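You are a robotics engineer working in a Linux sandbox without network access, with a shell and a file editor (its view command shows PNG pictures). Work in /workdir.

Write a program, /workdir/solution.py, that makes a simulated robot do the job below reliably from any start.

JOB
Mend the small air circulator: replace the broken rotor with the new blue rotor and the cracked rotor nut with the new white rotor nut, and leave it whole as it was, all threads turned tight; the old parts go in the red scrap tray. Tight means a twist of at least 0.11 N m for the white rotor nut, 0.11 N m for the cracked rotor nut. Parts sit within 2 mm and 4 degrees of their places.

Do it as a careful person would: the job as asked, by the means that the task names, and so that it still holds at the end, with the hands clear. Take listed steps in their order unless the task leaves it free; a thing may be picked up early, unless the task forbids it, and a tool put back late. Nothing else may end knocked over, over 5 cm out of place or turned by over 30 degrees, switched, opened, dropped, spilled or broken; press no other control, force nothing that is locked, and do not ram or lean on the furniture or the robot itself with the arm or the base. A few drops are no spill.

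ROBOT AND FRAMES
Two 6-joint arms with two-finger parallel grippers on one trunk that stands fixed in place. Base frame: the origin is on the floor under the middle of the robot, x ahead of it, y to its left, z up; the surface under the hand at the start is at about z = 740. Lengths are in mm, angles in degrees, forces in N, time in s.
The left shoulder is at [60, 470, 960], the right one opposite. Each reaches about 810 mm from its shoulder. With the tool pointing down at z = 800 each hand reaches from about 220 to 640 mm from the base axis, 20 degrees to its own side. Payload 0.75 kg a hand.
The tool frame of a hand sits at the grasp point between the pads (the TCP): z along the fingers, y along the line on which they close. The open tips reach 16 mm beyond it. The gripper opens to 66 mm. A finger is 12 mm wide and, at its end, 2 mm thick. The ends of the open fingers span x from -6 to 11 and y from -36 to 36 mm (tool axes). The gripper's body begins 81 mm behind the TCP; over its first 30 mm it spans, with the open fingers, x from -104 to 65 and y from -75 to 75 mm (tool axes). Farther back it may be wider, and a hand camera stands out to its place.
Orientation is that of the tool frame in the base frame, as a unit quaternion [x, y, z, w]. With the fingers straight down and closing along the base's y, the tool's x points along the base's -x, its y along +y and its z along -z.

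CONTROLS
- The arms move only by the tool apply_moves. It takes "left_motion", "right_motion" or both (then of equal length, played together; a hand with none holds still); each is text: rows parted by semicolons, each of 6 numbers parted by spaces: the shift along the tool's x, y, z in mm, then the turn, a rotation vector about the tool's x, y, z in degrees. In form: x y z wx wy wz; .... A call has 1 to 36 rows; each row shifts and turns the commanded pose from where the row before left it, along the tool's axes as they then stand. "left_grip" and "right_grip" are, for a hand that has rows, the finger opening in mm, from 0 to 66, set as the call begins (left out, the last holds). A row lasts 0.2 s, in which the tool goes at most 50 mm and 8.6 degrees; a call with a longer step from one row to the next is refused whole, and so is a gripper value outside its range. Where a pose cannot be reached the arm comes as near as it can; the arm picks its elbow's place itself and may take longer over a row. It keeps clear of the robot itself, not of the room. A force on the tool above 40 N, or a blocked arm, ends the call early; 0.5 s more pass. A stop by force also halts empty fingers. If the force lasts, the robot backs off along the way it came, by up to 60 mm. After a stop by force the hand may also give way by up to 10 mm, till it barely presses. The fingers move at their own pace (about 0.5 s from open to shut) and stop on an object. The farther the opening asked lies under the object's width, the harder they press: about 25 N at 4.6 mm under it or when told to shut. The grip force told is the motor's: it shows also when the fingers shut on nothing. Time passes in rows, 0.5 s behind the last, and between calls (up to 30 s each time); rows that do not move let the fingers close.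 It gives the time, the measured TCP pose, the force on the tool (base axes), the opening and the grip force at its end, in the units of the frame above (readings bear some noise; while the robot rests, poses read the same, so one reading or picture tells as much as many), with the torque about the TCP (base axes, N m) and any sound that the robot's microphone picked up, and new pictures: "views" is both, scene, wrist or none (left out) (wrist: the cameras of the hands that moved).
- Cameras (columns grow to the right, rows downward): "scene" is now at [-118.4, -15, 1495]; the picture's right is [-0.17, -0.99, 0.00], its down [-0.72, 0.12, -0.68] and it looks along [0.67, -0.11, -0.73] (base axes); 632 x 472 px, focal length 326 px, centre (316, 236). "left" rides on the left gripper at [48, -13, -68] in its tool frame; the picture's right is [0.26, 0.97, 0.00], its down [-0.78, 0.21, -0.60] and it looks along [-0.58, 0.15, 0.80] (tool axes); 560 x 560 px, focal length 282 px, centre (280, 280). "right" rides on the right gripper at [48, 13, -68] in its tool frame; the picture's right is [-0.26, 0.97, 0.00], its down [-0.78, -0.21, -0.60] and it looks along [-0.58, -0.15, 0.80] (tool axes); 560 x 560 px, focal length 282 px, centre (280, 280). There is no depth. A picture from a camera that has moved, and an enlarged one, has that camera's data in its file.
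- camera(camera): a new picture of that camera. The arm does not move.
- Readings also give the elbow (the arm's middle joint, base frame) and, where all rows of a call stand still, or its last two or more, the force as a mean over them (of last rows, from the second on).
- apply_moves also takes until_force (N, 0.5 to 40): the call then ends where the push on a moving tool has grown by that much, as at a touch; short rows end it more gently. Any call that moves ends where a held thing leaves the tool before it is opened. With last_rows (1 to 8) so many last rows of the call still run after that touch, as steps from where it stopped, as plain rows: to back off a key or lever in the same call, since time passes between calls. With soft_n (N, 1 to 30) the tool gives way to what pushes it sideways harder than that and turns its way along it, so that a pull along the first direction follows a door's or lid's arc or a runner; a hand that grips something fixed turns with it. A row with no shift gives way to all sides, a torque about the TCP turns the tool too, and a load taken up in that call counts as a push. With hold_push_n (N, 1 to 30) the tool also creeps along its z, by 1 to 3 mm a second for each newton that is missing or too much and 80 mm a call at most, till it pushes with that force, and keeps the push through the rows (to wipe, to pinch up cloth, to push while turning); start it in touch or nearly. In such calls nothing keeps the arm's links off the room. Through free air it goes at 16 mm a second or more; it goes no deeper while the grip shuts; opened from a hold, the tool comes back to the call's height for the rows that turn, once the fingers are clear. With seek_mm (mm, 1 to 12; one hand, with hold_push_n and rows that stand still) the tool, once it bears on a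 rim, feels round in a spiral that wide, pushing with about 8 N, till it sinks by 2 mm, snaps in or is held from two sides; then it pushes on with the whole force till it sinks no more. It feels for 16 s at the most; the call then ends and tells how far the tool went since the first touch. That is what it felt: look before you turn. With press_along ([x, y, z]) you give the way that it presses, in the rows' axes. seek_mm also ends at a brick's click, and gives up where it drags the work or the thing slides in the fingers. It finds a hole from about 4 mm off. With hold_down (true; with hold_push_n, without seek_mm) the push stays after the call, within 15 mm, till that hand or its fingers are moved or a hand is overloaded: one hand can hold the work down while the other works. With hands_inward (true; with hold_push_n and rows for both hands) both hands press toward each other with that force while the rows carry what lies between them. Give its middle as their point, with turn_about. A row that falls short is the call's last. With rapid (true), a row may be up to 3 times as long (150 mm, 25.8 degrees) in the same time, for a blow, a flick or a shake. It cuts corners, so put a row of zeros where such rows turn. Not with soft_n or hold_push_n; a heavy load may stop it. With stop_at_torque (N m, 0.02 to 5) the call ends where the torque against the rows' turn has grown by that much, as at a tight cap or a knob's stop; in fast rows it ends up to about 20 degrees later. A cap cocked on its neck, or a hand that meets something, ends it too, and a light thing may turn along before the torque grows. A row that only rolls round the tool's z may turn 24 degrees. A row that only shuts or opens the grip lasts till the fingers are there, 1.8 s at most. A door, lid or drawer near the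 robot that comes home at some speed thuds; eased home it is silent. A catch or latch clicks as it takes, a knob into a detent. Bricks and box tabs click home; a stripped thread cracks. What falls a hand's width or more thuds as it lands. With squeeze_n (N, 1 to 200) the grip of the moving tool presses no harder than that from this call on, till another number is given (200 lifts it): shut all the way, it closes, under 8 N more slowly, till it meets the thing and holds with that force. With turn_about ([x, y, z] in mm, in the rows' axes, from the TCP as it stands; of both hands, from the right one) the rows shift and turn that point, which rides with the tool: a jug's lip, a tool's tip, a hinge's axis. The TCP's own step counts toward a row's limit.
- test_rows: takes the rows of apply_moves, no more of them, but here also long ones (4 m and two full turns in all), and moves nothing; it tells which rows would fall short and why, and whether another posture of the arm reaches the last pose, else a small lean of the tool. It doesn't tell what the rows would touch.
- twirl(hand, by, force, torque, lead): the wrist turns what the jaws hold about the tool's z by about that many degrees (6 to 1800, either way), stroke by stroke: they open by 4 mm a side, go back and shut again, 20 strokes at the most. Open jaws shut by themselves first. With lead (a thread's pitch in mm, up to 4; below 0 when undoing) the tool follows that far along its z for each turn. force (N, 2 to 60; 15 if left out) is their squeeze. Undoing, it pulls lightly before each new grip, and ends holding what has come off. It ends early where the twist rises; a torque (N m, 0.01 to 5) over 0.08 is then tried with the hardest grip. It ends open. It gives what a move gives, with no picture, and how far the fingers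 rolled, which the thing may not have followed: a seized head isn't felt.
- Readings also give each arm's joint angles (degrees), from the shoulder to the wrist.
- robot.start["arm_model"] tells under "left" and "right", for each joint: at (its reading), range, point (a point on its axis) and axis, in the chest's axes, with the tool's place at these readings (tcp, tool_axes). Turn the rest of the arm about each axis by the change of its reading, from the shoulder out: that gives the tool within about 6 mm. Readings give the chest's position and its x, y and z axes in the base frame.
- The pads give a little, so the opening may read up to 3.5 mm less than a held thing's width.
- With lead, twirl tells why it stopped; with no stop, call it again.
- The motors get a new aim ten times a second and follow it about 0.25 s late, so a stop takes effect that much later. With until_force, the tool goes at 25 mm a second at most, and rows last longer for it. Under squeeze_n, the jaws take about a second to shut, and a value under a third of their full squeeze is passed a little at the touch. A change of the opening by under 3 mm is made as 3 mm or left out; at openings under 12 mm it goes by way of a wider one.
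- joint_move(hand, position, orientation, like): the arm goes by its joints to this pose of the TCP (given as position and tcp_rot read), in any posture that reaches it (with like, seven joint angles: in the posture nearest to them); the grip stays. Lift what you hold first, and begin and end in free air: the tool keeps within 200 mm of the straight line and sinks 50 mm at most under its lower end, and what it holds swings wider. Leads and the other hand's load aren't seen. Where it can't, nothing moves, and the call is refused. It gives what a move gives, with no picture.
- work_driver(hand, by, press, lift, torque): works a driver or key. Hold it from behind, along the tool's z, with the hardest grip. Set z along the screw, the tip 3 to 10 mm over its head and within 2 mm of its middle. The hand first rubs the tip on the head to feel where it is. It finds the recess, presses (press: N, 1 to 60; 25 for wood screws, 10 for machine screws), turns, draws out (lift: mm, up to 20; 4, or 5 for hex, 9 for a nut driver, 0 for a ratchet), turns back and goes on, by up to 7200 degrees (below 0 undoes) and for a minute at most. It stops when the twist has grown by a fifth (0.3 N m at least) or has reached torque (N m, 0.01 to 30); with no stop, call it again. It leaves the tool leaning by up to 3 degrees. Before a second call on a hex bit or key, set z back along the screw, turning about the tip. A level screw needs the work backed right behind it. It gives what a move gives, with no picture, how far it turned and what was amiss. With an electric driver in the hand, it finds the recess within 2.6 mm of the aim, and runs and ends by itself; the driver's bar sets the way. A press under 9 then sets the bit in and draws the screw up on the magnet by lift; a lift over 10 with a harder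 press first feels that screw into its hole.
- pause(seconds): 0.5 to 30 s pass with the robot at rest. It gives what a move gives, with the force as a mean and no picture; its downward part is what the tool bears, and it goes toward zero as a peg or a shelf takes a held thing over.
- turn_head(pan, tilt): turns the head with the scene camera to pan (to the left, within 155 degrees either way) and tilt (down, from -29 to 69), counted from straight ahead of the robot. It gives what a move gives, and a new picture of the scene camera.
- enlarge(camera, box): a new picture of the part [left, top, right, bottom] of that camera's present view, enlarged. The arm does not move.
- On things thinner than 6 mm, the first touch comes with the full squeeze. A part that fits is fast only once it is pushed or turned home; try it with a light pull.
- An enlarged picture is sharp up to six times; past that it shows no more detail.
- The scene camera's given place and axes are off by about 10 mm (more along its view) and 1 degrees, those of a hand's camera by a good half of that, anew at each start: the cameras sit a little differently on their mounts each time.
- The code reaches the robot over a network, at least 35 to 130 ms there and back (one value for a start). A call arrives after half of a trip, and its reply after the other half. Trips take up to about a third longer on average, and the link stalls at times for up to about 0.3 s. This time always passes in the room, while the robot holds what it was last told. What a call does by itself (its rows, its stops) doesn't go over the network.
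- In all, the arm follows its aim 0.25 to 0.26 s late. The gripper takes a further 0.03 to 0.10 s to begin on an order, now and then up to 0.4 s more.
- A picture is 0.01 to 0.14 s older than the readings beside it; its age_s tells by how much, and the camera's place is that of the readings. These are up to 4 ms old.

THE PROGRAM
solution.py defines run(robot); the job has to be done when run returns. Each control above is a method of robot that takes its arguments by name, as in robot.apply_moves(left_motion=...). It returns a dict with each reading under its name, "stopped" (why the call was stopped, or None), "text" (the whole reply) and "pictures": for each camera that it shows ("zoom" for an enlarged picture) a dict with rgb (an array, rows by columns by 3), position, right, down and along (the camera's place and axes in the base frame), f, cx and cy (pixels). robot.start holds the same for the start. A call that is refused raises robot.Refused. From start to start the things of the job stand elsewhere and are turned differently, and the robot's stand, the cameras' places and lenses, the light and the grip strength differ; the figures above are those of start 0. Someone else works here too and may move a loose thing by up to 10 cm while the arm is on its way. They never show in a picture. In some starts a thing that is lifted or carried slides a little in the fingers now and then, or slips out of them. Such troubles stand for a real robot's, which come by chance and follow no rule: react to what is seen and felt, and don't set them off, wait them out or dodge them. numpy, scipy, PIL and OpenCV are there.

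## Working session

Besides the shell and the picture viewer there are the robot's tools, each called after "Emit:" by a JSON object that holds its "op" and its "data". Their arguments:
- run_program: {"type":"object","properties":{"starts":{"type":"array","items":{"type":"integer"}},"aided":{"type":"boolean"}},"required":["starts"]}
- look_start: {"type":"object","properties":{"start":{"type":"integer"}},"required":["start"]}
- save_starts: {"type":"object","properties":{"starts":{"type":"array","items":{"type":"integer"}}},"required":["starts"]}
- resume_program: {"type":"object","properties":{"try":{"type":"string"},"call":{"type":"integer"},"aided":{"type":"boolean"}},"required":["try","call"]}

Start 0 reads:
t: 0.0
left_position: [288.7, -5.6, 1048.7]
left_tcp_rot: [0.004, 1.0, 0.011, -0.005]
left_wrist_force: [-0.8, 2.7, -0.9]
left_ft_torque: [-0.06, -0.06, 0.02]
left_finger_gap: 66.0
left_finger_force: 0.1
left_joint angles: [64.3, 48.4, 0.0, 15.1, 0.1, 117.8, 63.9]
left_elbow: [174.0, 232.0, 1115.2]
right_position: [322.5, -265.9, 1070.2]
right_tcp_rot: [-0.002, 1.0, -0.006, -0.008]
right_wrist_force: [0.7, 0.6, -0.3]
right_ft_torque: [-0.01, -0.03, 0.01]
right_finger_gap: 66.0
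right_finger_force: 0.0
right_joint angles: [37.9, -4.3, 0.0, 93.1, 0.1, 92.4, 37.6]
right_elbow: [88.9, -447.1, 1264.1]
chest position: [-0.2, -0.1, 960.0]
chest axes: [[1.0, -0.0002, 0.0], [0.0002, 1.0, 0.0], [0.0, 0.0, 1.0]]
head pan, tilt: [-9.6, 47.1]
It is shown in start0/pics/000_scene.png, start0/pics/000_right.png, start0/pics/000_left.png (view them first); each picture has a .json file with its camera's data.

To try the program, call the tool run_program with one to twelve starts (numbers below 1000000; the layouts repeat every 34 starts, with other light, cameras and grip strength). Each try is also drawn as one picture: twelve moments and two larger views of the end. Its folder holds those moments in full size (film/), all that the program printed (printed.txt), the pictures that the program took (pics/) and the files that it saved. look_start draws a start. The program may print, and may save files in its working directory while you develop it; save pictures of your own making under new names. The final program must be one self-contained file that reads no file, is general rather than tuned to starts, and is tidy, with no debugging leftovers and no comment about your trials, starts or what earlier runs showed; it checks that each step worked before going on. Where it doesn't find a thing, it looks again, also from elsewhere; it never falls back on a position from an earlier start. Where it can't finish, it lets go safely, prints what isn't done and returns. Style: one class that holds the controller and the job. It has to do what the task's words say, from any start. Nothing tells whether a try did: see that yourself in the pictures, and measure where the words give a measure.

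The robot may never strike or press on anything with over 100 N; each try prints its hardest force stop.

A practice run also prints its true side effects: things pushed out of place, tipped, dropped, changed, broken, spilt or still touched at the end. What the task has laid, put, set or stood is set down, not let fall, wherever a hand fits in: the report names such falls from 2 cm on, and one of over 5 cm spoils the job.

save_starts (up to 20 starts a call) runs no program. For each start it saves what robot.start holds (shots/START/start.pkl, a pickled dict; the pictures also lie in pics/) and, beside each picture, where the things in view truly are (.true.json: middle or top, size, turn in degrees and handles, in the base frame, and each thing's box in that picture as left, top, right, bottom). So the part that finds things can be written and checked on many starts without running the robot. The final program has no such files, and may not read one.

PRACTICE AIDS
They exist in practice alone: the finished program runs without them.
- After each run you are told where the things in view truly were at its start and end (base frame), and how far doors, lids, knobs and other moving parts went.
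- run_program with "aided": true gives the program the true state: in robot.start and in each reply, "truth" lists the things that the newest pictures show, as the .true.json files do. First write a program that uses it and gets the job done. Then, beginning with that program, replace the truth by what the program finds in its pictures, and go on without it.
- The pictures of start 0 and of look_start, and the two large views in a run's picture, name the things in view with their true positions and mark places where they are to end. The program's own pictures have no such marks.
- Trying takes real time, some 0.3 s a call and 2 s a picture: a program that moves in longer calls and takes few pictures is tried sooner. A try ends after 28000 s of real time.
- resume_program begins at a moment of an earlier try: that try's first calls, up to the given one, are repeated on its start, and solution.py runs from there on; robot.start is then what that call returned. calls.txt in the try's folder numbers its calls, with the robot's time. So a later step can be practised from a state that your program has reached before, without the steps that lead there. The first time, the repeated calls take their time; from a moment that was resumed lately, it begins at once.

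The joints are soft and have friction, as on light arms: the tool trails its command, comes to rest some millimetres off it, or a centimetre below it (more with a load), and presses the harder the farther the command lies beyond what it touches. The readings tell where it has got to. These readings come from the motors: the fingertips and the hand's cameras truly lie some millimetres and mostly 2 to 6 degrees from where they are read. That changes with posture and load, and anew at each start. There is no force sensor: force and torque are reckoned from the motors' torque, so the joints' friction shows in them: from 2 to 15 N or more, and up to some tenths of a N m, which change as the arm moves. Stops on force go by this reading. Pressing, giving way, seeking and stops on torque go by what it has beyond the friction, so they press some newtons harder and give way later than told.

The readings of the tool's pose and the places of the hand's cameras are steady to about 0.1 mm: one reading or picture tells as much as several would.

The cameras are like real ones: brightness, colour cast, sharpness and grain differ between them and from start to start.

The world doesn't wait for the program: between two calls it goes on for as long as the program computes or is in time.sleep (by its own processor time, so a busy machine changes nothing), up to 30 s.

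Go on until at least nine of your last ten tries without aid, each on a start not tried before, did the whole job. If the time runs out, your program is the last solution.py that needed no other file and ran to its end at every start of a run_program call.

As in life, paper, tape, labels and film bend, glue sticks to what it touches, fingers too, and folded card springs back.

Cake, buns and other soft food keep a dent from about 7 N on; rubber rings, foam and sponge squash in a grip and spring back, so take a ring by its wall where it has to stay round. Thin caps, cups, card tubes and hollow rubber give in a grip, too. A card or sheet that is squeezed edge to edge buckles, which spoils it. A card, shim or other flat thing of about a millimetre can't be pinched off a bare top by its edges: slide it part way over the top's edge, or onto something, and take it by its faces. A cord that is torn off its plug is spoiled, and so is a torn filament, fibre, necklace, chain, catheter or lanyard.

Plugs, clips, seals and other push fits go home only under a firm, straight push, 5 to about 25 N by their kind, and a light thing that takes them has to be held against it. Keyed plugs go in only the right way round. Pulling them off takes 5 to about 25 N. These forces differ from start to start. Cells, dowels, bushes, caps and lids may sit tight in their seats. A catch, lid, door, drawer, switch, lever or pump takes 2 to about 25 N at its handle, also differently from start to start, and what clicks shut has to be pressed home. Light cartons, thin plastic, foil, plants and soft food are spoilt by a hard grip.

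```bash
cd /workdir; ls -laR . | head -50; cat start0/pics/*.json; nproc; free -g; python3 -V
```

```text
.:
total 16
drwxr-xr-x  4 agent agent 4096 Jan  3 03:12 .
drwxr-xr-x 22 root  root  4096 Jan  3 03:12 ..
drwxr-xr-x  2 agent agent 4096 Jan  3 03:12 pics
drwxr-xr-x  3 agent agent 4096 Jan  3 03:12 start0

./pics:
total 8
drwxr-xr-x 2 agent agent 4096 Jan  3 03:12 .
drwxr-xr-x 4 agent agent 4096 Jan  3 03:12 ..

./start0:
total 12
drwxr-xr-x 3 agent agent 4096 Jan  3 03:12 .
drwxr-xr-x 4 agent agent 4096 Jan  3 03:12 ..
drwxr-xr-x 2 agent agent 4096 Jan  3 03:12 pics

./start0/pics:
total 1276
drwxr-xr-x 2 agent agent   4096 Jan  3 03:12 .
drwxr-xr-x 3 agent agent   4096 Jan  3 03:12 ..
-rw-r--r-- 1 agent agent    195 Jan  1  1970 000_left.json
-rw-r--r-- 1 agent agent 400841 Jan  1  1970 000_left.png
-rw-r--r-- 1 agent agent    197 Jan  1  1970 000_right.json
-rw-r--r-- 1 agent agent 490222 Jan  1  1970 000_right.png
-rw-r--r-- 1 agent agent    197 Jan  1  1970 000_scene.json
-rw-r--r-- 1 agent agent 389436 Jan  1  1970 000_scene.png
{"position": [241.4, -19.7, 1117.6], "right": [-0.2503, 0.968, 0.0223], "down": [0.7844, 0.1892, 0.5907], "along": [0.5676, 0.1652, -0.8066], "f": 281.5, "cx": 280.0, "cy": 280.0, "age_s": 0.036}{"position": [275.9, -251.2, 1139.1], "right": [0.2514, 0.9678, -0.0163], "down": [0.7872, -0.1945, 0.5852], "along": [0.5632, -0.16, -0.8107], "f": 281.5, "cx": 280.0, "cy": 280.0, "age_s": 0.039}{"position": [-118.4, -15.0, 1495.0], "right": [-0.1675, -0.9859, 0.0], "down": [-0.7225, 0.1228, -0.6804], "along": [0.6708, -0.114, -0.7328], "f": 325.9, "cx": 316.0, "cy": 236.0, "age_s": 0.017}2
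               total        used        free      shared  buff/cache   available
Mem:               3           0           3           0           0           3
Swap:              0           0           0
Python 3.13.15
```

View /workdir/start0/pics/000_scene.png

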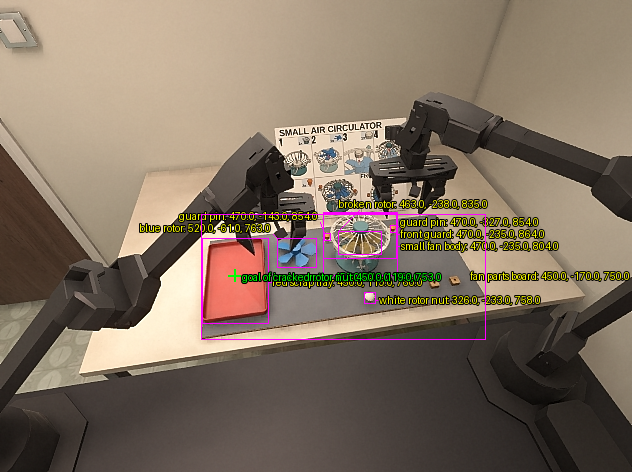

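View /workdir/start0/pics/000_right.png

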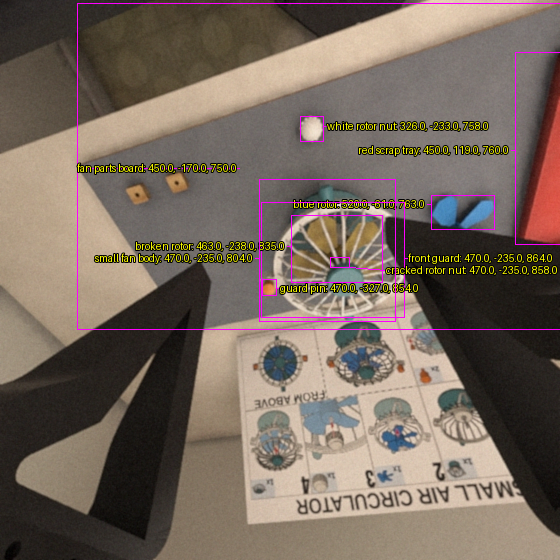

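View /workdir/start0/pics/000_left.png

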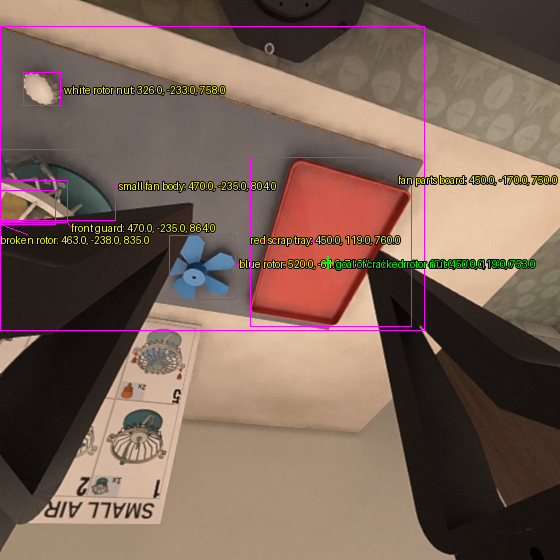

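Emit:
{"op": "save_starts", "data": {"starts": [0,1,2,3,4,5,6,7,8,9,10,11,12,13,14,15,16,17,18,19]}}

```text
shots/0: start.pkl, pics/000_scene.true.json, pics/000_right.true.json, pics/000_left.true.json
shots/1: start.pkl, pics/000_scene.true.json, pics/000_right.true.json, pics/000_left.true.json
shots/2: start.pkl, pics/000_scene.true.json, pics/000_right.true.json, pics/000_left.true.json
shots/3: start.pkl, pics/000_scene.true.json, pics/000_right.true.json, pics/000_left.true.json
shots/4: start.pkl, pics/000_scene.true.json, pics/000_right.true.json, pics/000_left.true.json
shots/5: start.pkl, pics/000_scene.true.json, pics/000_right.true.json, pics/000_left.true.json
shots/6: start.pkl, pics/000_scene.true.json, pics/000_right.true.json, pics/000_left.true.json
shots/7: start.pkl, pics/000_scene.true.json, pics/000_right.true.json, pics/000_left.true.json
shots/8: start.pkl, pics/000_scene.true.json, pics/000_right.true.json, pics/000_left.true.json
shots/9: start.pkl, pics/000_scene.true.json, pics/000_right.true.json, pics/000_left.true.json
shots/10: start.pkl, pics/000_scene.true.json, pics/000_right.true.json, pics/000_left.true.json
shots/11: start.pkl, pics/000_scene.true.json, pics/000_right.true.json, pics/000_left.true.json
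shots/12: start.pkl, pics/000_scene.true.json, pics/000_right.true.json, pics/000_left.true.json
shots/13: start.pkl, pics/000_scene.true.json, pics/000_right.true.json, pics/000_left.true.json
shots/14: start.pkl, pics/000_scene.true.json, pics/000_right.true.json, pics/000_left.true.json
shots/15: start.pkl, pics/000_scene.true.json, pics/000_right.true.json, pics/000_left.true.json
shots/16: start.pkl, pics/000_scene.true.json, pics/000_right.true.json, pics/000_left.true.json
shots/17: start.pkl, pics/000_scene.true.json, pics/000_right.true.json, pics/000_left.true.json
shots/18: start.pkl, pics/000_scene.true.json, pics/000_right.true.json, pics/000_left.true.json
shots/19: start.pkl, pics/000_scene.true.json, pics/000_right.true.json, pics/000_left.true.json
```

Emit:
{"op": "save_starts", "data": {"starts": [20,21,22,23,24,25,26,27,28,29,30,31,32,33]}}

```text
shots/20: start.pkl, pics/000_scene.true.json, pics/000_right.true.json, pics/000_left.true.json
shots/21: start.pkl, pics/000_scene.true.json, pics/000_right.true.json, pics/000_left.true.json
shots/22: start.pkl, pics/000_scene.true.json, pics/000_right.true.json, pics/000_left.true.json
shots/23: start.pkl, pics/000_scene.true.json, pics/000_right.true.json, pics/000_left.true.json
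shots/24: start.pkl, pics/000_scene.true.json, pics/000_right.true.json, pics/000_left.true.json
shots/25: start.pkl, pics/000_scene.true.json, pics/000_right.true.json, pics/000_left.true.json
shots/26: start.pkl, pics/000_scene.true.json, pics/000_right.true.json, pics/000_left.true.json
shots/27: start.pkl, pics/000_scene.true.json, pics/000_right.true.json, pics/000_left.true.json
shots/28: start.pkl, pics/000_scene.true.json, pics/000_right.true.json, pics/000_left.true.json
shots/29: start.pkl, pics/000_scene.true.json, pics/000_right.true.json, pics/000_left.true.json
shots/30: start.pkl, pics/000_scene.true.json, pics/000_right.true.json, pics/000_left.true.json
shots/31: start.pkl, pics/000_scene.true.json, pics/000_right.true.json, pics/000_left.true.json
shots/32: start.pkl, pics/000_scene.true.json, pics/000_right.true.json, pics/000_left.true.json
shots/33: start.pkl, pics/000_scene.true.json, pics/000_right.true.json, pics/000_left.true.json
```

```bash
cd /workdir; cat shots/0/pics/000_scene.true.json; echo; python3 -c "
import pickle
d=pickle.load(open('shots/0/start.pkl','rb'))
for k,v in d.items():
    if k=='pictures':
        for c,p in v.items(): print(c,{a:(b.shape if hasattr(b,'shape') and len(b.shape)==3 else b) for a,b in p.items()})
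    else: print(k,':',v)
"; pip list 2>/dev/null
```

```text
{"time_s": 0.0, "things": [{"name": "blue rotor", "centre": [520.0, -61.0, 763.0], "size": [118.0, 121.0, 28.0], "yaw": -90.0, "tilt": 0, "foot_top_z": [749.0, 777.0], "box": [277, 238, 316, 267]}, {"name": "front guard", "centre": [470.0, -235.0, 864.0], "size": [202.0, 164.0, 42.0], "yaw": -90.0, "tilt": 0, "foot_top_z": [843.0, 885.0], "box": [323, 213, 396, 258]}, {"name": "white rotor nut", "centre": [326.0, -233.0, 758.0], "size": [26.0, 26.0, 18.0], "yaw": 18.0, "tilt": 0, "foot_top_z": [749.0, 767.0], "box": [364, 292, 375, 303]}, {"name": "guard pin", "centre": [470.0, -143.0, 854.0], "size": [17.0, 17.0, 25.0], "yaw": -90.0, "tilt": 0, "foot_top_z": [842.0, 867.0], "box": [324, 233, 330, 240]}, {"name": "guard pin", "centre": [470.0, -327.0, 854.0], "size": [17.0, 17.0, 25.0], "yaw": -90.0, "tilt": 0, "foot_top_z": [842.0, 867.0], "box": [390, 225, 396, 232]}, {"name": "broken rotor", "centre": [463.0, -238.0, 835.0], "size": [118.0, 106.0, 28.0], "yaw": -90.0, "tilt": 0, "foot_top_z": [821.0, 849.0], "box": [338, 231, 381, 254]}, {"name": "cracked rotor nut", "centre": [470.0, -235.0, 858.0], "size": [26.0, 26.0, 18.0], "yaw": -90.0, "tilt": 0, "foot_top_z": [849.0, 867.0]}, {"name": "red scrap tray", "top": [450.0, 119.0, 753.0], "size": [156.0, 252.0], "yaw": -90.0}, {"name": "small fan body", "centre": [470.0, -235.0, 804.0], "size": [204.0, 198.0, 110.0], "yaw": -90.0, "tilt": 0, "foot_top_z": [749.0, 859.0], "box": [323, 212, 397, 275]}, {"name": "red scrap tray", "centre": [450.0, 119.0, 760.0], "size": [164.0, 260.0, 22.0], "yaw": -90.0, "tilt": 0, "foot_top_z": [749.0, 771.0], "box": [202, 238, 268, 323]}, {"name": "fan parts board", "centre": [450.0, -170.0, 750.0], "size": [750.0, 330.0, 21.0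], "yaw": -90.0, "tilt": 0, "foot_top_z": [740.0, 761.0], "box": [201, 214, 485, 339]}]}
stopped : None
text : t: 0.0
left_position: [288.7, -5.6, 1048.7]
left_tcp_rot: [0.004, 1.0, 0.011, -0.005]
left_wrist_force: [-0.8, 2.7, -0.9]
left_ft_torque: [-0.06, -0.06, 0.02]
left_finger_gap: 66.0
left_finger_force: 0.1
left_joint angles: [64.3, 48.4, 0.0, 15.1, 0.1, 117.8, 63.9]
left_elbow: [174.0, 232.0, 1115.2]
right_position: [322.5, -265.9, 1070.2]
right_tcp_rot: [-0.002, 1.0, -0.006, -0.008]
right_wrist_force: [0.7, 0.6, -0.3]
right_ft_torque: [-0.01, -0.03, 0.01]
right_finger_gap: 66.0
right_finger_force: 0.0
right_joint angles: [37.9, -4.3, 0.0, 93.1, 0.1, 92.4, 37.6]
right_elbow: [88.9, -447.1, 1264.1]
chest position: [-0.2, -0.1, 960.0]
chest axes: [[1.0, -0.0002, 0.0], [0.0002, 1.0, 0.0], [0.0, 0.0, 1.0]]
head pan, tilt: [-9.6, 47.1]
t : 0.0
left_position : [288.7, -5.6, 1048.7]
left_tcp_rot : [0.004, 1.0, 0.011, -0.005]
left_wrist_force : [-0.8, 2.7, -0.9]
left_ft_torque : [-0.06, -0.06, 0.02]
left_finger_gap : 66.0
left_finger_force : 0.1
left_joint angles : [64.3, 48.4, 0.0, 15.1, 0.1, 117.8, 63.9]
left_elbow : [174.0, 232.0, 1115.2]
right_position : [322.5, -265.9, 1070.2]
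right_tcp_rot : [-0.002, 1.0, -0.006, -0.008]
right_wrist_force : [0.7, 0.6, -0.3]
right_ft_torque : [-0.01, -0.03, 0.01]
right_finger_gap : 66.0
right_finger_force : 0.0
right_joint angles : [37.9, -4.3, 0.0, 93.1, 0.1, 92.4, 37.6]
right_elbow : [88.9, -447.1, 1264.1]
chest position : [-0.2, -0.1, 960.0]
chest axes : [[1.0, -0.0002, 0.0], [0.0002, 1.0, 0.0], [0.0, 0.0, 1.0]]
head pan, tilt : [-9.6, 47.1]
scene {'position': array([-118.4,  -15. , 1495. ]), 'right': array([-0.1675, -0.9859,  0.    ]), 'down': array([-0.7225,  0.1228, -0.6804]), 'along': array([ 0.6708, -0.114 , -0.7328]), 'f': 325.9, 'cx': 316.0, 'cy': 236.0, 'age_s': 0.017, 'rgb': (472, 632, 3)}
right {'position': array([ 275.9, -251.2, 1139.1]), 'right': array([ 0.2514,  0.9678, -0.0163]), 'down': array([ 0.7872, -0.1945,  0.5852]), 'along': array([ 0.5632, -0.16  , -0.8107]), 'f': 281.5, 'cx': 280.0, 'cy': 280.0, 'age_s': 0.039, 'rgb': (560, 560, 3)}
left {'position': array([ 241.4,  -19.7, 1117.6]), 'right': array([-0.2503,  0.968 ,  0.0223]), 'down': array([0.7844, 0.1892, 0.5907]), 'along': array([ 0.5676,  0.1652, -0.8066]), 'f': 281.5, 'cx': 280.0, 'cy': 280.0, 'age_s': 0.036, 'rgb': (560, 560, 3)}
arm_model : {'left': {'at': [64.3, 48.39, 0.01, 15.13, 0.09, 117.82, 63.92], 'range': [[-175.0, 175.0], [-104.0, 70.0], [0.0, 0.0], [2.0, 178.0], [-175.0, 175.0], [-105.0, 126.0], [-175.0, 175.0]], 'point': [[60.0, 470.0, -48.1], [60.0, 470.0, 0.0], [60.0, 470.0, 0.0], [174.4, 232.3, 154.7], [252.0, 71.0, 243.9], [290.9, -9.7, 288.5], [289.7, -7.6, 183.8]], 'axis': [[0.0, 0.0, -1.0], [0.9011, 0.4337, 0.0], [0.0, 0.0, 0.0], [0.9011, 0.4337, 0.0], [-0.3881, 0.8065, -0.446], [0.9014, 0.433, -0.0014], [0.0113, -0.0203, 0.9997]], 'slides': [False, False, False, False, False, False, False], 'tcp': [288.7, -5.6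, 88.8], 'tool_axes': [[-0.9999, 0.0065, 0.0107], [0.0067, 0.9998, 0.0202], [-0.0105, 0.0203, -0.9997]]}, 'right': {'at': [37.85, -4.31, 0.0, 93.12, 0.06, 92.36, 37.59], 'range': [[-175.0, 175.0], [-104.0, 70.0], [0.0, 0.0], [2.0, 178.0], [-175.0, 175.0], [-105.0, 126.0], [-175.0, 175.0]], 'point': [[60.0, -470.0, -48.0], [60.0, -470.0, 0.0], [60.0, -470.0, 0.0], [89.1, -447.4, 303.6], [247.0, -324.7, 307.8], [325.9, -263.4, 309.9], [324.1, -264.6, 205.1]], 'axis': [[0.0, 0.0, 1.0], [-0.6136, 0.7896, 0.0], [0.0, 0.0, 0.0], [-0.6136, 0.7896, 0.0], [0.7894, 0.6135, 0.0208], [-0.6136, 0.7896, 0.001], [-0.0168, -0.0118, -0.9998]], 'slides': [False, False, False, False, False, False, False], 'tcp': [322.6, -265.7, 110.2], 'tool_axes': [[-0.9999, -0.0036, 0.016], [-0.0038, 0.9999, -0.0117], [-0.016, -0.0118, -0.9998]]}}
```

```bash
cd /workdir; python3 -c "
import json,pickle
for s in range(34):
    T={}
    for c in ['scene','left','right']:
        j=json.load(open(f'shots/{s}/pics/000_{c}.true.json'))
        for t in (j if isinstance(j,list) else j['things']):
            T[(t['name'],str(t.get('middle',t.get('top'))))]=t
    print(s)
    if s<3:
      for k,t in T.items(): print('   ',t)
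"
```

```text
0
    {'name': 'blue rotor', 'centre': [520.0, -61.0, 763.0], 'size': [118.0, 121.0, 28.0], 'yaw': -90.0, 'tilt': 0, 'foot_top_z': [749.0, 777.0], 'box': [431, 195, 494, 229]}
    {'name': 'front guard', 'centre': [470.0, -235.0, 864.0], 'size': [202.0, 164.0, 42.0], 'yaw': -90.0, 'tilt': 0, 'foot_top_z': [843.0, 885.0], 'box': [261, 202, 404, 317]}
    {'name': 'white rotor nut', 'centre': [326.0, -233.0, 758.0], 'size': [26.0, 26.0, 18.0], 'yaw': 18.0, 'tilt': 0, 'foot_top_z': [749.0, 767.0], 'box': [300, 116, 323, 141]}
    {'name': 'guard pin', 'centre': [470.0, -327.0, 854.0], 'size': [17.0, 17.0, 25.0], 'yaw': -90.0, 'tilt': 0, 'foot_top_z': [842.0, 867.0], 'box': [262, 279, 276, 295]}
    {'name': 'broken rotor', 'centre': [463.0, -238.0, 835.0], 'size': [118.0, 106.0, 28.0], 'yaw': -90.0, 'tilt': 0, 'foot_top_z': [821.0, 849.0], 'box': [291, 215, 382, 282]}
    {'name': 'cracked rotor nut', 'centre': [470.0, -235.0, 858.0], 'size': [26.0, 26.0, 18.0], 'yaw': -90.0, 'tilt': 0, 'foot_top_z': [849.0, 867.0], 'box': [330, 257, 349, 267]}
    {'name': 'red scrap tray', 'top': [450.0, 119.0, 753.0], 'size': [156.0, 252.0], 'yaw': -90.0}
    {'name': 'small fan body', 'centre': [470.0, -235.0, 804.0], 'size': [204.0, 198.0, 110.0], 'yaw': -90.0, 'tilt': 0, 'foot_top_z': [749.0, 859.0], 'box': [259, 179, 395, 321]}
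    {'name': 'red scrap tray', 'centre': [450.0, 119.0, 760.0], 'size': [164.0, 260.0, 22.0], 'yaw': -90.0, 'tilt': 0, 'foot_top_z': [749.0, 771.0], 'box': [515, 52, 560, 244]}
    {'name': 'fan parts board', 'centre': [450.0, -170.0, 750.0], 'size': [750.0, 330.0, 21.0], 'yaw': -90.0, 'tilt': 0, 'foot_top_z': [740.0, 761.0], 'box': [77, 3, 560, 329]}
1
    {'name': 'blue rotor', 'centre': [470.0, 89.0, 763.0], 'size': [118.0, 121.0, 28.0], 'yaw': -90.0, 'tilt': 0, 'foot_top_z': [749.0, 777.0], 'box': [535, 105, 560, 170]}
    {'name': 'front guard', 'centre': [420.0, -85.0, 864.0], 'size': [202.0, 164.0, 42.0], 'yaw': -90.0, 'tilt': 0, 'foot_top_z': [843.0, 885.0], 'box': [355, 0, 560, 202]}
    {'name': 'white rotor nut', 'centre': [379.0, -235.0, 758.0], 'size': [26.0, 26.0, 18.0], 'yaw': -95.0, 'tilt': 0, 'foot_top_z': [749.0, 767.0], 'box': [270, 100, 295, 130]}
    {'name': 'guard pin', 'centre': [420.0, -177.0, 854.0], 'size': [17.0, 17.0, 25.0], 'yaw': -90.0, 'tilt': 0, 'foot_top_z': [842.0, 867.0], 'box': [360, 145, 383, 168]}
    {'name': 'broken rotor', 'centre': [413.0, -88.0, 835.0], 'size': [118.0, 106.0, 28.0], 'yaw': -90.0, 'tilt': 0, 'foot_top_z': [821.0, 849.0], 'box': [394, 30, 540, 159]}
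    {'name': 'cracked rotor nut', 'centre': [420.0, -85.0, 858.0], 'size': [26.0, 26.0, 18.0], 'yaw': -90.0, 'tilt': 0, 'foot_top_z': [849.0, 867.0], 'box': [464, 100, 484, 133]}
    {'name': 'red scrap tray', 'top': [400.0, 269.0, 753.0], 'size': [156.0, 252.0], 'yaw': -90.0}
    {'name': 'fan parts board', 'centre': [400.0, -20.0, 750.0], 'size': [750.0, 330.0, 21.0], 'yaw': -90.0, 'tilt': 0, 'foot_top_z': [740.0, 761.0], 'box': [68, 0, 560, 286]}
    {'name': 'small fan body', 'centre': [420.0, -85.0, 804.0], 'size': [204.0, 198.0, 110.0], 'yaw': -90.0, 'tilt': 0, 'foot_top_z': [749.0, 859.0], 'box': [351, 0, 560, 200]}
    {'name': 'red scrap tray', 'centre': [400.0, 269.0, 760.0], 'size': [164.0, 260.0, 22.0], 'yaw': -90.0, 'tilt': 0, 'foot_top_z': [749.0, 771.0]}
    {'name': 'small air circulator leaflet', 'centre': [699.0, -115.0, 873.0], 'size': [420.0, 193.0, 265.0], 'yaw': -93.0, 'tilt': 0, 'foot_top_z': [740.0, 1005.0], 'box': [267, 255, 558, 540]}
2
    {'name': 'blue rotor', 'centre': [520.0, -11.0, 763.0], 'size': [118.0, 121.0, 28.0], 'yaw': -90.0, 'tilt': 0, 'foot_top_z': [749.0, 777.0], 'box': [483, 170, 550, 187]}
    {'name': 'front guard', 'centre': [470.0, -185.0, 864.0], 'size': [202.0, 164.0, 42.0], 'yaw': -90.0, 'tilt': 0, 'foot_top_z': [843.0, 885.0], 'box': [291, 174, 437, 309]}
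    {'name': 'white rotor nut', 'centre': [290.0, -371.0, 758.0], 'size': [26.0, 26.0, 18.0], 'yaw': 149.0, 'tilt': 0, 'foot_top_z': [749.0, 767.0], 'box': [162, 102, 189, 130]}
    {'name': 'guard pin', 'centre': [470.0, -277.0, 854.0], 'size': [17.0, 17.0, 25.0], 'yaw': -90.0, 'tilt': 0, 'foot_top_z': [842.0, 867.0], 'box': [293, 267, 308, 284]}
    {'name': 'broken rotor', 'centre': [463.0, -188.0, 835.0], 'size': [118.0, 106.0, 28.0], 'yaw': -90.0, 'tilt': 0, 'foot_top_z': [821.0, 849.0], 'box': [323, 193, 392, 270]}
    {'name': 'cracked rotor nut', 'centre': [470.0, -185.0, 858.0], 'size': [26.0, 26.0, 18.0], 'yaw': -90.0, 'tilt': 0, 'foot_top_z': [849.0, 867.0], 'box': [369, 240, 392, 252]}
    {'name': 'red scrap tray', 'top': [450.0, 169.0, 753.0], 'size': [156.0, 252.0], 'yaw': -90.0}
    {'name': 'red scrap tray', 'centre': [450.0, 169.0, 760.0], 'size': [164.0, 260.0, 22.0], 'yaw': -90.0, 'tilt': 0, 'foot_top_z': [749.0, 771.0]}
    {'name': 'small fan body', 'centre': [470.0, -185.0, 804.0], 'size': [204.0, 198.0, 110.0], 'yaw': -90.0, 'tilt': 0, 'foot_top_z': [749.0, 859.0], 'box': [289, 152, 438, 313]}
    {'name': 'fan parts board', 'centre': [450.0, -120.0, 750.0], 'size': [750.0, 330.0, 21.0], 'yaw': -90.0, 'tilt': 0, 'foot_top_z': [740.0, 761.0], 'box': [86, 0, 560, 327]}
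    {'name': 'small air circulator leaflet', 'centre': [743.0, -48.0, 873.0], 'size': [420.0, 193.0, 265.0], 'yaw': -94.0, 'tilt': 0, 'foot_top_z': [740.0, 1005.0], 'box': [335, 280, 560, 519]}
3
4
5
6
7
8
9
10
11
12
13
14
15
16
17
18
19
20
21
22
23
24
25
26
27
28
29
30
31
32
33
```

```bash
cd /workdir; python3 -c "
import json,pickle
for s in range(34):
    T={}
    for c in ['scene','left','right']:
        j=json.load(open(f'shots/{s}/pics/000_{c}.true.json'))
        for t in j['things']:
            if 'centre' in t: T.setdefault(t['name'],set()).add((tuple(int(v) for v in t['centre']),int(t['yaw'])))
    d=pickle.load(open(f'shots/{s}/start.pkl','rb'))
    print(s,' | '.join(f'{k[:10]} {sorted(T.get(k,[]))}' for k in ['small fan body','broken rotor','blue rotor','white rotor nut','red scrap tray','fan parts board','small air circulator leaflet']).replace('((','').replace(')]','').replace('[',''), [k for k in T if k not in ['small fan body','broken rotor','blue rotor','white rotor nut','red scrap tray','fan parts board','small air circulator leaflet','guard pin','front guard','cracked rotor nut']])
    print('     ',d['left_position'],d['right_position'],d['head pan, tilt'],d['chest position'],d['pictures']['scene']['position'],d['pictures']['scene']['f'],d['pictures']['left']['f'],d['pictures']['right']['f'])
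"
python3 -c "
from PIL import Image
import pickle
W=Image.new('RGB',(632*3,472*3))
for i in range(9):
    d=pickle.load(open(f'shots/{i}/start.pkl','rb'))
    W.paste(Image.fromarray(d['pictures']['scene']['rgb']),(632*(i%3),472*(i//3)))
W.save('pics/m0.png')
"
```

```text
0 small fan  470, -235, 804), -90 | broken rot 463, -238, 835), -90 | blue rotor 520, -61, 763), -90 | white roto 326, -233, 758), 18 | red scrap  450, 119, 760), -90 | fan parts  450, -170, 750), -90 | small air  ] []
      [288.7, -5.6, 1048.7] [322.5, -265.9, 1070.2] [-9.6, 47.1] [-0.2, -0.1, 960.0] [-118.4  -15.  1495. ] 325.9 281.5 281.5
1 small fan  420, -85, 804), -90 | broken rot 413, -88, 835), -90 | blue rotor 470, 89, 763), -90 | white roto 379, -235, 758), -95 | red scrap  400, 269, 760), -90 | fan parts  400, -20, 750), -90 | small air  699, -115, 873), -93 []
      [339.8, 97.3, 997.4] [400.6, -252.1, 1039.0] [-5.4, 60.3] [-0.0, 0.0, 960.2] [-133.6   -6.9 1476.1] 299.7 281.5 281.5
2 small fan  470, -185, 804), -90 | broken rot 463, -188, 835), -90 | blue rotor 520, -11, 763), -90 | white roto 290, -371, 758), 149 | red scrap  450, 169, 760), -90 | fan parts  450, -120, 750), -90 | small air  743, -48, 873), -94 []
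      [346.6, 65.4, 996.3] [330.3, -256.5, 1044.8] [-10.1, 59.5] [-0.0, -0.1, 960.0] [-133.2  -13.1 1477.1] 297.6 281.5 281.5
3 small fan  420, -185, 804), -90 | broken rot 413, -188, 835), -90 | blue rotor 470, -11, 763), -90 | white roto 393, -373, 758), -152 | red scrap  400, 169, 760), -90 | fan parts  400, -120, 750), -90 | small air  ] []
      [351.9, 18.8, 996.0] [337.0, -349.8, 1096.4] [-17.3, 59.7] [0.0, -0.0, 959.9] [-130.6  -24.1 1467.4] 259.4 281.5 281.5
4 small fan  520, -235, 804), -90 | broken rot 513, -238, 835), -90 | blue rotor 570, -61, 763), -90 | white roto 428, -437, 758), -89 | red scrap  500, 119, 760), -90 | fan parts  500, -170, 750), -90 | small air  ] []
      [352.6, 20.3, 996.5] [348.3, -311.1, 1042.9] [-21.4, 51.8] [-0.1, -0.1, 959.9] [-127.1  -31.3 1486.2] 259.7 281.5 281.5
5 small fan  470, -135, 804), -90 | broken rot 463, -138, 835), -90 | blue rotor 520, 39, 763), -90 | white roto 303, -200, 758), 144 | red scrap  450, 219, 760), -90 | fan parts  450, -70, 750), -90 | small air  ] []
      [345.0, 75.4, 1026.5] [308.3, -174.2, 1055.2] [6.5, 54.2] [-0.1, 0.0, 960.0] [-125.7    9.2 1484.4] 255.1 281.5 281.5
6 small fan  420, -85, 804), -90 | broken rot 413, -88, 835), -90 | blue rotor 470, 89, 763), -90 | white roto 457, -262, 758), -146 | red scrap  400, 269, 760), -90 | fan parts  400, -20, 750), -90 | small air  ] []
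      [332.3, 120.6, 1022.2] [320.3, -149.4, 1046.7] [-2.1, 55.0] [0.1, -0.1, 959.9] [-123.7   -3.2 1479.5] 250.0 281.5 281.5
7 small fan  470, -35, 804), -90 | broken rot 463, -38, 835), -90 | blue rotor 520, 139, 763), -90 | white roto 310, -227, 758), 81 | red scrap  450, 319, 760), -90 | fan parts  450, 30, 750), -90 | small air  ] []
      [267.4, 113.1, 1083.5] [335.7, -105.3, 997.9] [4.4, 51.5] [0.1, 0.0, 959.9] [-122.3    6.6 1488.3] 266.3 281.5 281.5
8 small fan  470, -135, 804), -90 | broken rot 463, -138, 835), -90 | blue rotor 520, 39, 763), -90 | white roto 382, 6, 758), 24 | red scrap  450, 219, 760), -90 | fan parts  450, -70, 750), -90 | small air  ] []
      [334.3, 114.0, 1023.7] [308.2, -174.1, 1114.1] [13.6, 43.9] [0.1, 0.0, 960.0] [-116.6   21.9 1500.1] 257.4 281.5 281.5
9 small fan  420, -185, 804), -90 | broken rot 413, -188, 835), -90 | blue rotor 470, -11, 763), -90 | white roto 427, -346, 758), 66 | red scrap  400, 169, 760), -90 | fan parts  400, -120, 750), -90 | small air  708, -196, 873), -97 []
      [288.0, -0.6, 1026.4] [334.3, -251.1, 1069.9] [-15.9, 53.8] [-0.0, -0.0, 959.9] [-127.9  -22.4 1485. ] 252.3 281.5 281.5
10 small fan  470, -135, 804), -90 | broken rot 463, -138, 835), -90 | blue rotor 520, 39, 763), -90 | white roto 317, -222, 758), 149 | red scrap  450, 219, 760), -90 | fan parts  450, -70, 750), -90 | small air  ] []
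      [342.7, 85.3, 997.2] [355.6, -218.8, 1042.6] [3.9, 62.0] [0.0, -0.0, 959.9] [-135.7    4.8 1474. ] 242.7 281.5 281.5
11 small fan  420, -135, 804), -90 | broken rot 413, -138, 835), -90 | blue rotor 371, 56, 763), 97 | white roto 273, -216, 758), -54 | red scrap  400, 219, 760), -90 | fan parts  400, -70, 750), -90 | small air  714, -107, 873), -92 []
      [348.6, 53.5, 996.6] [416.9, -342.5, 1056.6] [-4.7, 50.3] [-0.1, -0.1, 959.9] [-120.9   -7.1 1490.1] 304.0 281.5 281.5
12 small fan  520, -235, 804), -90 | broken rot 513, -238, 835), -90 | blue rotor 570, -61, 763), -90 | white roto 499, -397, 758), -98 | red scrap  500, 119, 760), -90 | fan parts  500, -170, 750), -90 | small air  ] []
      [350.4, 34.8, 995.6] [390.5, -438.0, 1081.3] [1.6, 41.4] [-0.0, 0.0, 960.1] [-111.7    2.8 1504.2] 323.7 281.5 281.5
13 small fan  420, -85, 804), -90 | broken rot 413, -88, 835), -90 | blue rotor 470, 89, 763), -90 | white roto 326, -254, 758), 68 | red scrap  400, 269, 760), -90 | fan parts  400, -20, 750), -90 | small air  713, -31, 873), -91 []
      [338.2, 102.0, 1034.1] [343.7, -239.0, 1085.4] [-1.6, 49.1] [-0.1, -0.1, 960.0] [-119.4   -2.3 1491.9] 318.5 281.5 281.5
14 small fan  420, -235, 804), -90 | broken rot 413, -238, 835), -90 | blue rotor 470, -61, 763), -90 | white roto 383, -407, 758), 135 | red scrap  400, 119, 760), -90 | fan parts  400, -170, 750), -90 | small air  ] []
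      [285.9, -36.1, 995.3] [307.7, -348.4, 1109.2] [-15.6, 48.7] [-0.1, -0.1, 960.0] [-122.1  -23.7 1492.6] 289.3 281.5 281.5
15 small fan  420, -85, 804), -90 | broken rot 413, -88, 835), -90 | blue rotor 470, 89, 763), -90 | white roto 459, -268, 758), 150 | red scrap  400, 269, 760), -90 | fan parts  400, -20, 750), -90 | small air  ] []
      [275.1, 90.8, 1066.7] [312.6, -166.4, 1097.1] [-5.2, 54.9] [-0.0, -0.1, 960.0] [-126.4   -7.3 1483.4] 248.5 281.5 281.5
16 small fan  470, -135, 804), -90 | broken rot 463, -138, 835), -90 | blue rotor 520, 39, 763), -90 | white roto 301, -111, 758), -113 | red scrap  450, 219, 760), -90 | fan parts  450, -70, 750), -90 | small air  ] []
      [281.5, 66.4, 1043.7] [300.5, -186.7, 1082.2] [-1.3, 49.4] [-0.1, 0.1, 960.1] [-119.6   -2.  1491.4] 276.1 281.5 281.5
17 small fan  520, -185, 804), -90 | broken rot 513, -188, 835), -90 | blue rotor 570, -11, 763), -90 | white roto 387, -115, 758), 53 | red scrap  500, 169, 760), -90 | fan parts  500, -120, 750), -90 | small air  823, -193, 873), -98 []
      [345.9, 72.3, 997.0] [434.5, -304.8, 1032.4] [-12.8, 39.7] [0.0, 0.1, 960.0] [-112.6  -21.6 1507.1] 281.3 281.5 281.5
18 small fan  470, -135, 804), -90 | broken rot 463, -138, 835), -90 | blue rotor 520, 39, 763), -90 | white roto 297, -171, 758), -9 | red scrap  450, 219, 760), -90 | fan parts  450, -70, 750), -90 | small air  ] []
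      [343.0, 79.1, 997.1] [311.8, -165.9, 1044.3] [10.6, 60.8] [-0.1, 0.0, 960.1] [-135.1   13.5 1475.4] 236.1 281.5 281.5
19 small fan  420, -85, 804), -90 | broken rot 413, -88, 835), -90 | blue rotor 470, 89, 763), -90 | white roto 399, -265, 758), 4 | red scrap  400, 269, 760), -90 | fan parts  400, -20, 750), -90 | small air  707, -30, 873), -83 []
      [337.9, 102.9, 1037.4] [293.7, -197.2, 1128.2] [10.9, 45.9] [-0.1, 0.0, 960.1] [-117.5   17.2 1496.9] 280.0 281.5 281.5
20 small fan  470, -85, 804), -90 | broken rot 463, -88, 835), -90 | blue rotor 499, 98, 763), -90 | white roto 335, -107, 758), -148 | red scrap  450, 269, 760), -90 | fan parts  450, -20, 750), -90 | small air  ] []
      [279.0, 77.5, 1061.3] [309.2, -171.9, 1046.8] [17.2, 59.1] [0.1, -0.0, 959.9] [-134.9   22.3 1477.8] 307.0 281.5 281.5
21 small fan  420, -185, 804), -90 | broken rot 413, -188, 835), -90 | blue rotor 470, -11, 763), -90 | white roto 363, -21, 758), 14 | red scrap  400, 169, 760), -90 | fan parts  400, -120, 750), -90 | small air  ] []
      [345.6, 72.2, 1029.5] [320.5, -268.7, 1069.7] [-3.9, 56.8] [0.1, -0.0, 959.9] [-128.8   -5.3 1480.7] 293.9 281.5 281.5
22 small fan  520, -185, 804), -90 | broken rot 513, -188, 835), -90 | blue rotor 570, -11, 763), -90 | white roto 405, -328, 758), -147 | red scrap  500, 169, 760), -90 | fan parts  500, -120, 750), -90 | small air  ] []
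      [288.1, 15.1, 1033.0] [340.4, -308.1, 1075.8] [-11.6, 52.9] [0.2, 0.1, 960.0] [-125.4  -16.7 1486.1] 278.0 281.5 281.5
23 small fan  420, -185, 804), -90 | broken rot 413, -188, 835), -90 | blue rotor 470, -11, 763), -90 | white roto 396, -319, 758), -69 | red scrap  400, 169, 760), -90 | fan parts  400, -120, 750), -90 | small air  712, -86, 873), -82 []
      [351.7, 25.3, 995.9] [325.8, -261.9, 1098.0] [-4.0, 50.7] [0.0, -0.1, 960.1] [-121.3   -5.9 1489.4] 322.8 281.5 281.5
24 small fan  470, -185, 804), -90 | broken rot 463, -188, 835), -90 | blue rotor 520, -11, 763), -90 | white roto 440, -368, 758), 33 | red scrap  450, 169, 760), -90 | fan parts  450, -120, 750), -90 | small air  754, -125, 873), -87 []
      [352.3, 10.7, 995.8] [407.5, -284.6, 1030.1] [-7.8, 44.7] [-0.2, 0.1, 959.9] [-115.5  -12.5 1498.9] 316.5 281.5 281.5
25 small fan  420, -85, 804), -90 | broken rot 413, -88, 835), -90 | blue rotor 470, 89, 763), -90 | white roto 279, -223, 758), -132 | red scrap  400, 269, 760), -90 | fan parts  400, -20, 750), -90 | small air  ] []
      [330.6, 125.4, 1051.6] [308.8, -172.2, 1113.9] [-0.8, 56.9] [0.0, -0.0, 960.2] [-1.2870e+02 -1.0000e+00  1.4805e+03] 279.4 281.5 281.5
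26 small fan  470, -35, 804), -90 | broken rot 463, -38, 835), -90 | blue rotor 520, 139, 763), -90 | white roto 490, -213, 758), -116 | red scrap  450, 319, 760), -90 | fan parts  450, 30, 750), -90 | small air  ] []
      [271.9, 99.2, 1072.9] [273.3, -94.0, 1074.4] [16.3, 38.4] [-0.1, -0.0, 959.8] [-113.    27.5 1509.4] 263.1 281.5 281.5
27 small fan  470, -135, 804), -90 | broken rot 463, -138, 835), -90 | blue rotor 520, 39, 763), -90 | white roto 313, -213, 758), 137 | red scrap  450, 219, 760), -90 | fan parts  450, -70, 750), -90 | small air  ] []
      [281.3, 68.6, 1046.2] [357.3, -215.7, 1024.0] [7.8, 58.5] [0.1, -0.0, 960.0] [-131.5   10.3 1478.4] 301.5 281.5 281.5
28 small fan  470, -85, 804), -90 | broken rot 463, -88, 835), -90 | blue rotor 520, 89, 763), -90 | white roto 483, -222, 758), -46 | red scrap  450, 269, 760), -90 | fan parts  450, -20, 750), -90 | small air  ] []
      [329.5, 128.0, 997.9] [310.9, -169.5, 1096.6] [15.9, 55.7] [0.1, 0.1, 960.0] [-130.1   21.9 1482.3] 322.9 281.5 281.5
29 small fan  420, -85, 804), -90 | broken rot 413, -88, 835), -90 | blue rotor 470, 89, 763), -90 | white roto 388, -264, 758), 84 | red scrap  400, 269, 760), -90 | fan parts  400, -20, 750), -90 | small air  702, -22, 873), -86 []
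      [343.9, 80.6, 997.2] [314.3, -162.6, 1088.4] [15.8, 59.4] [-0.1, -0.1, 960.0] [-134.8   20.4 1477.3] 258.4 281.5 281.5
30 small fan  570, -185, 804), -90 | broken rot 563, -188, 835), -90 | blue rotor 568, -2, 763), -4 | white roto 586, -320, 758), 122 | red scrap  550, 169, 760), -90 | fan parts  550, -120, 750), -90 | small air  ] []
      [282.5, 61.4, 1062.1] [382.6, -244.0, 1032.6] [8.5, 55.6] [0.1, -0.0, 960.1] [-126.1   12.1 1479.9] 268.6 281.5 281.5
31 small fan  520, -135, 804), -90 | broken rot 513, -138, 835), -90 | blue rotor 485, 50, 763), 99 | white roto 366, -328, 758), -154 | red scrap  500, 219, 760), -90 | fan parts  500, -70, 750), -90 | small air  ] []
      [347.2, 58.3, 996.2] [347.3, -232.0, 1041.3] [6.3, 45.6] [0.1, 0.0, 960.0] [-116.2   10.  1497.3] 316.2 281.5 281.5
32 small fan  470, -135, 804), -90 | broken rot 463, -138, 835), -90 | blue rotor 520, 39, 763), -90 | white roto 292, -256, 758), 9 | red scrap  450, 219, 760), -90 | fan parts  450, -70, 750), -90 | small air  ] []
      [344.7, 74.8, 997.0] [290.1, -203.3, 1115.3] [-0.6, 56.1] [-0.0, -0.1, 960.1] [-1.2760e+02 -9.0000e-01  1.4817e+03] 267.5 281.5 281.5
33 small fan  470, -35, 804), -90 | broken rot 463, -38, 835), -90 | blue rotor 520, 139, 763), -90 | white roto 321, -5, 758), 66 | red scrap  450, 319, 760), -90 | fan parts  450, 30, 750), -90 | small air  747, 52, 873), -95 []
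      [358.2, 214.2, 998.8] [337.6, -99.6, 1026.3] [16.3, 56.7] [0.0, -0.0, 960.0] [-131.6   22.1 1480.9] 324.9 281.5 281.5
```

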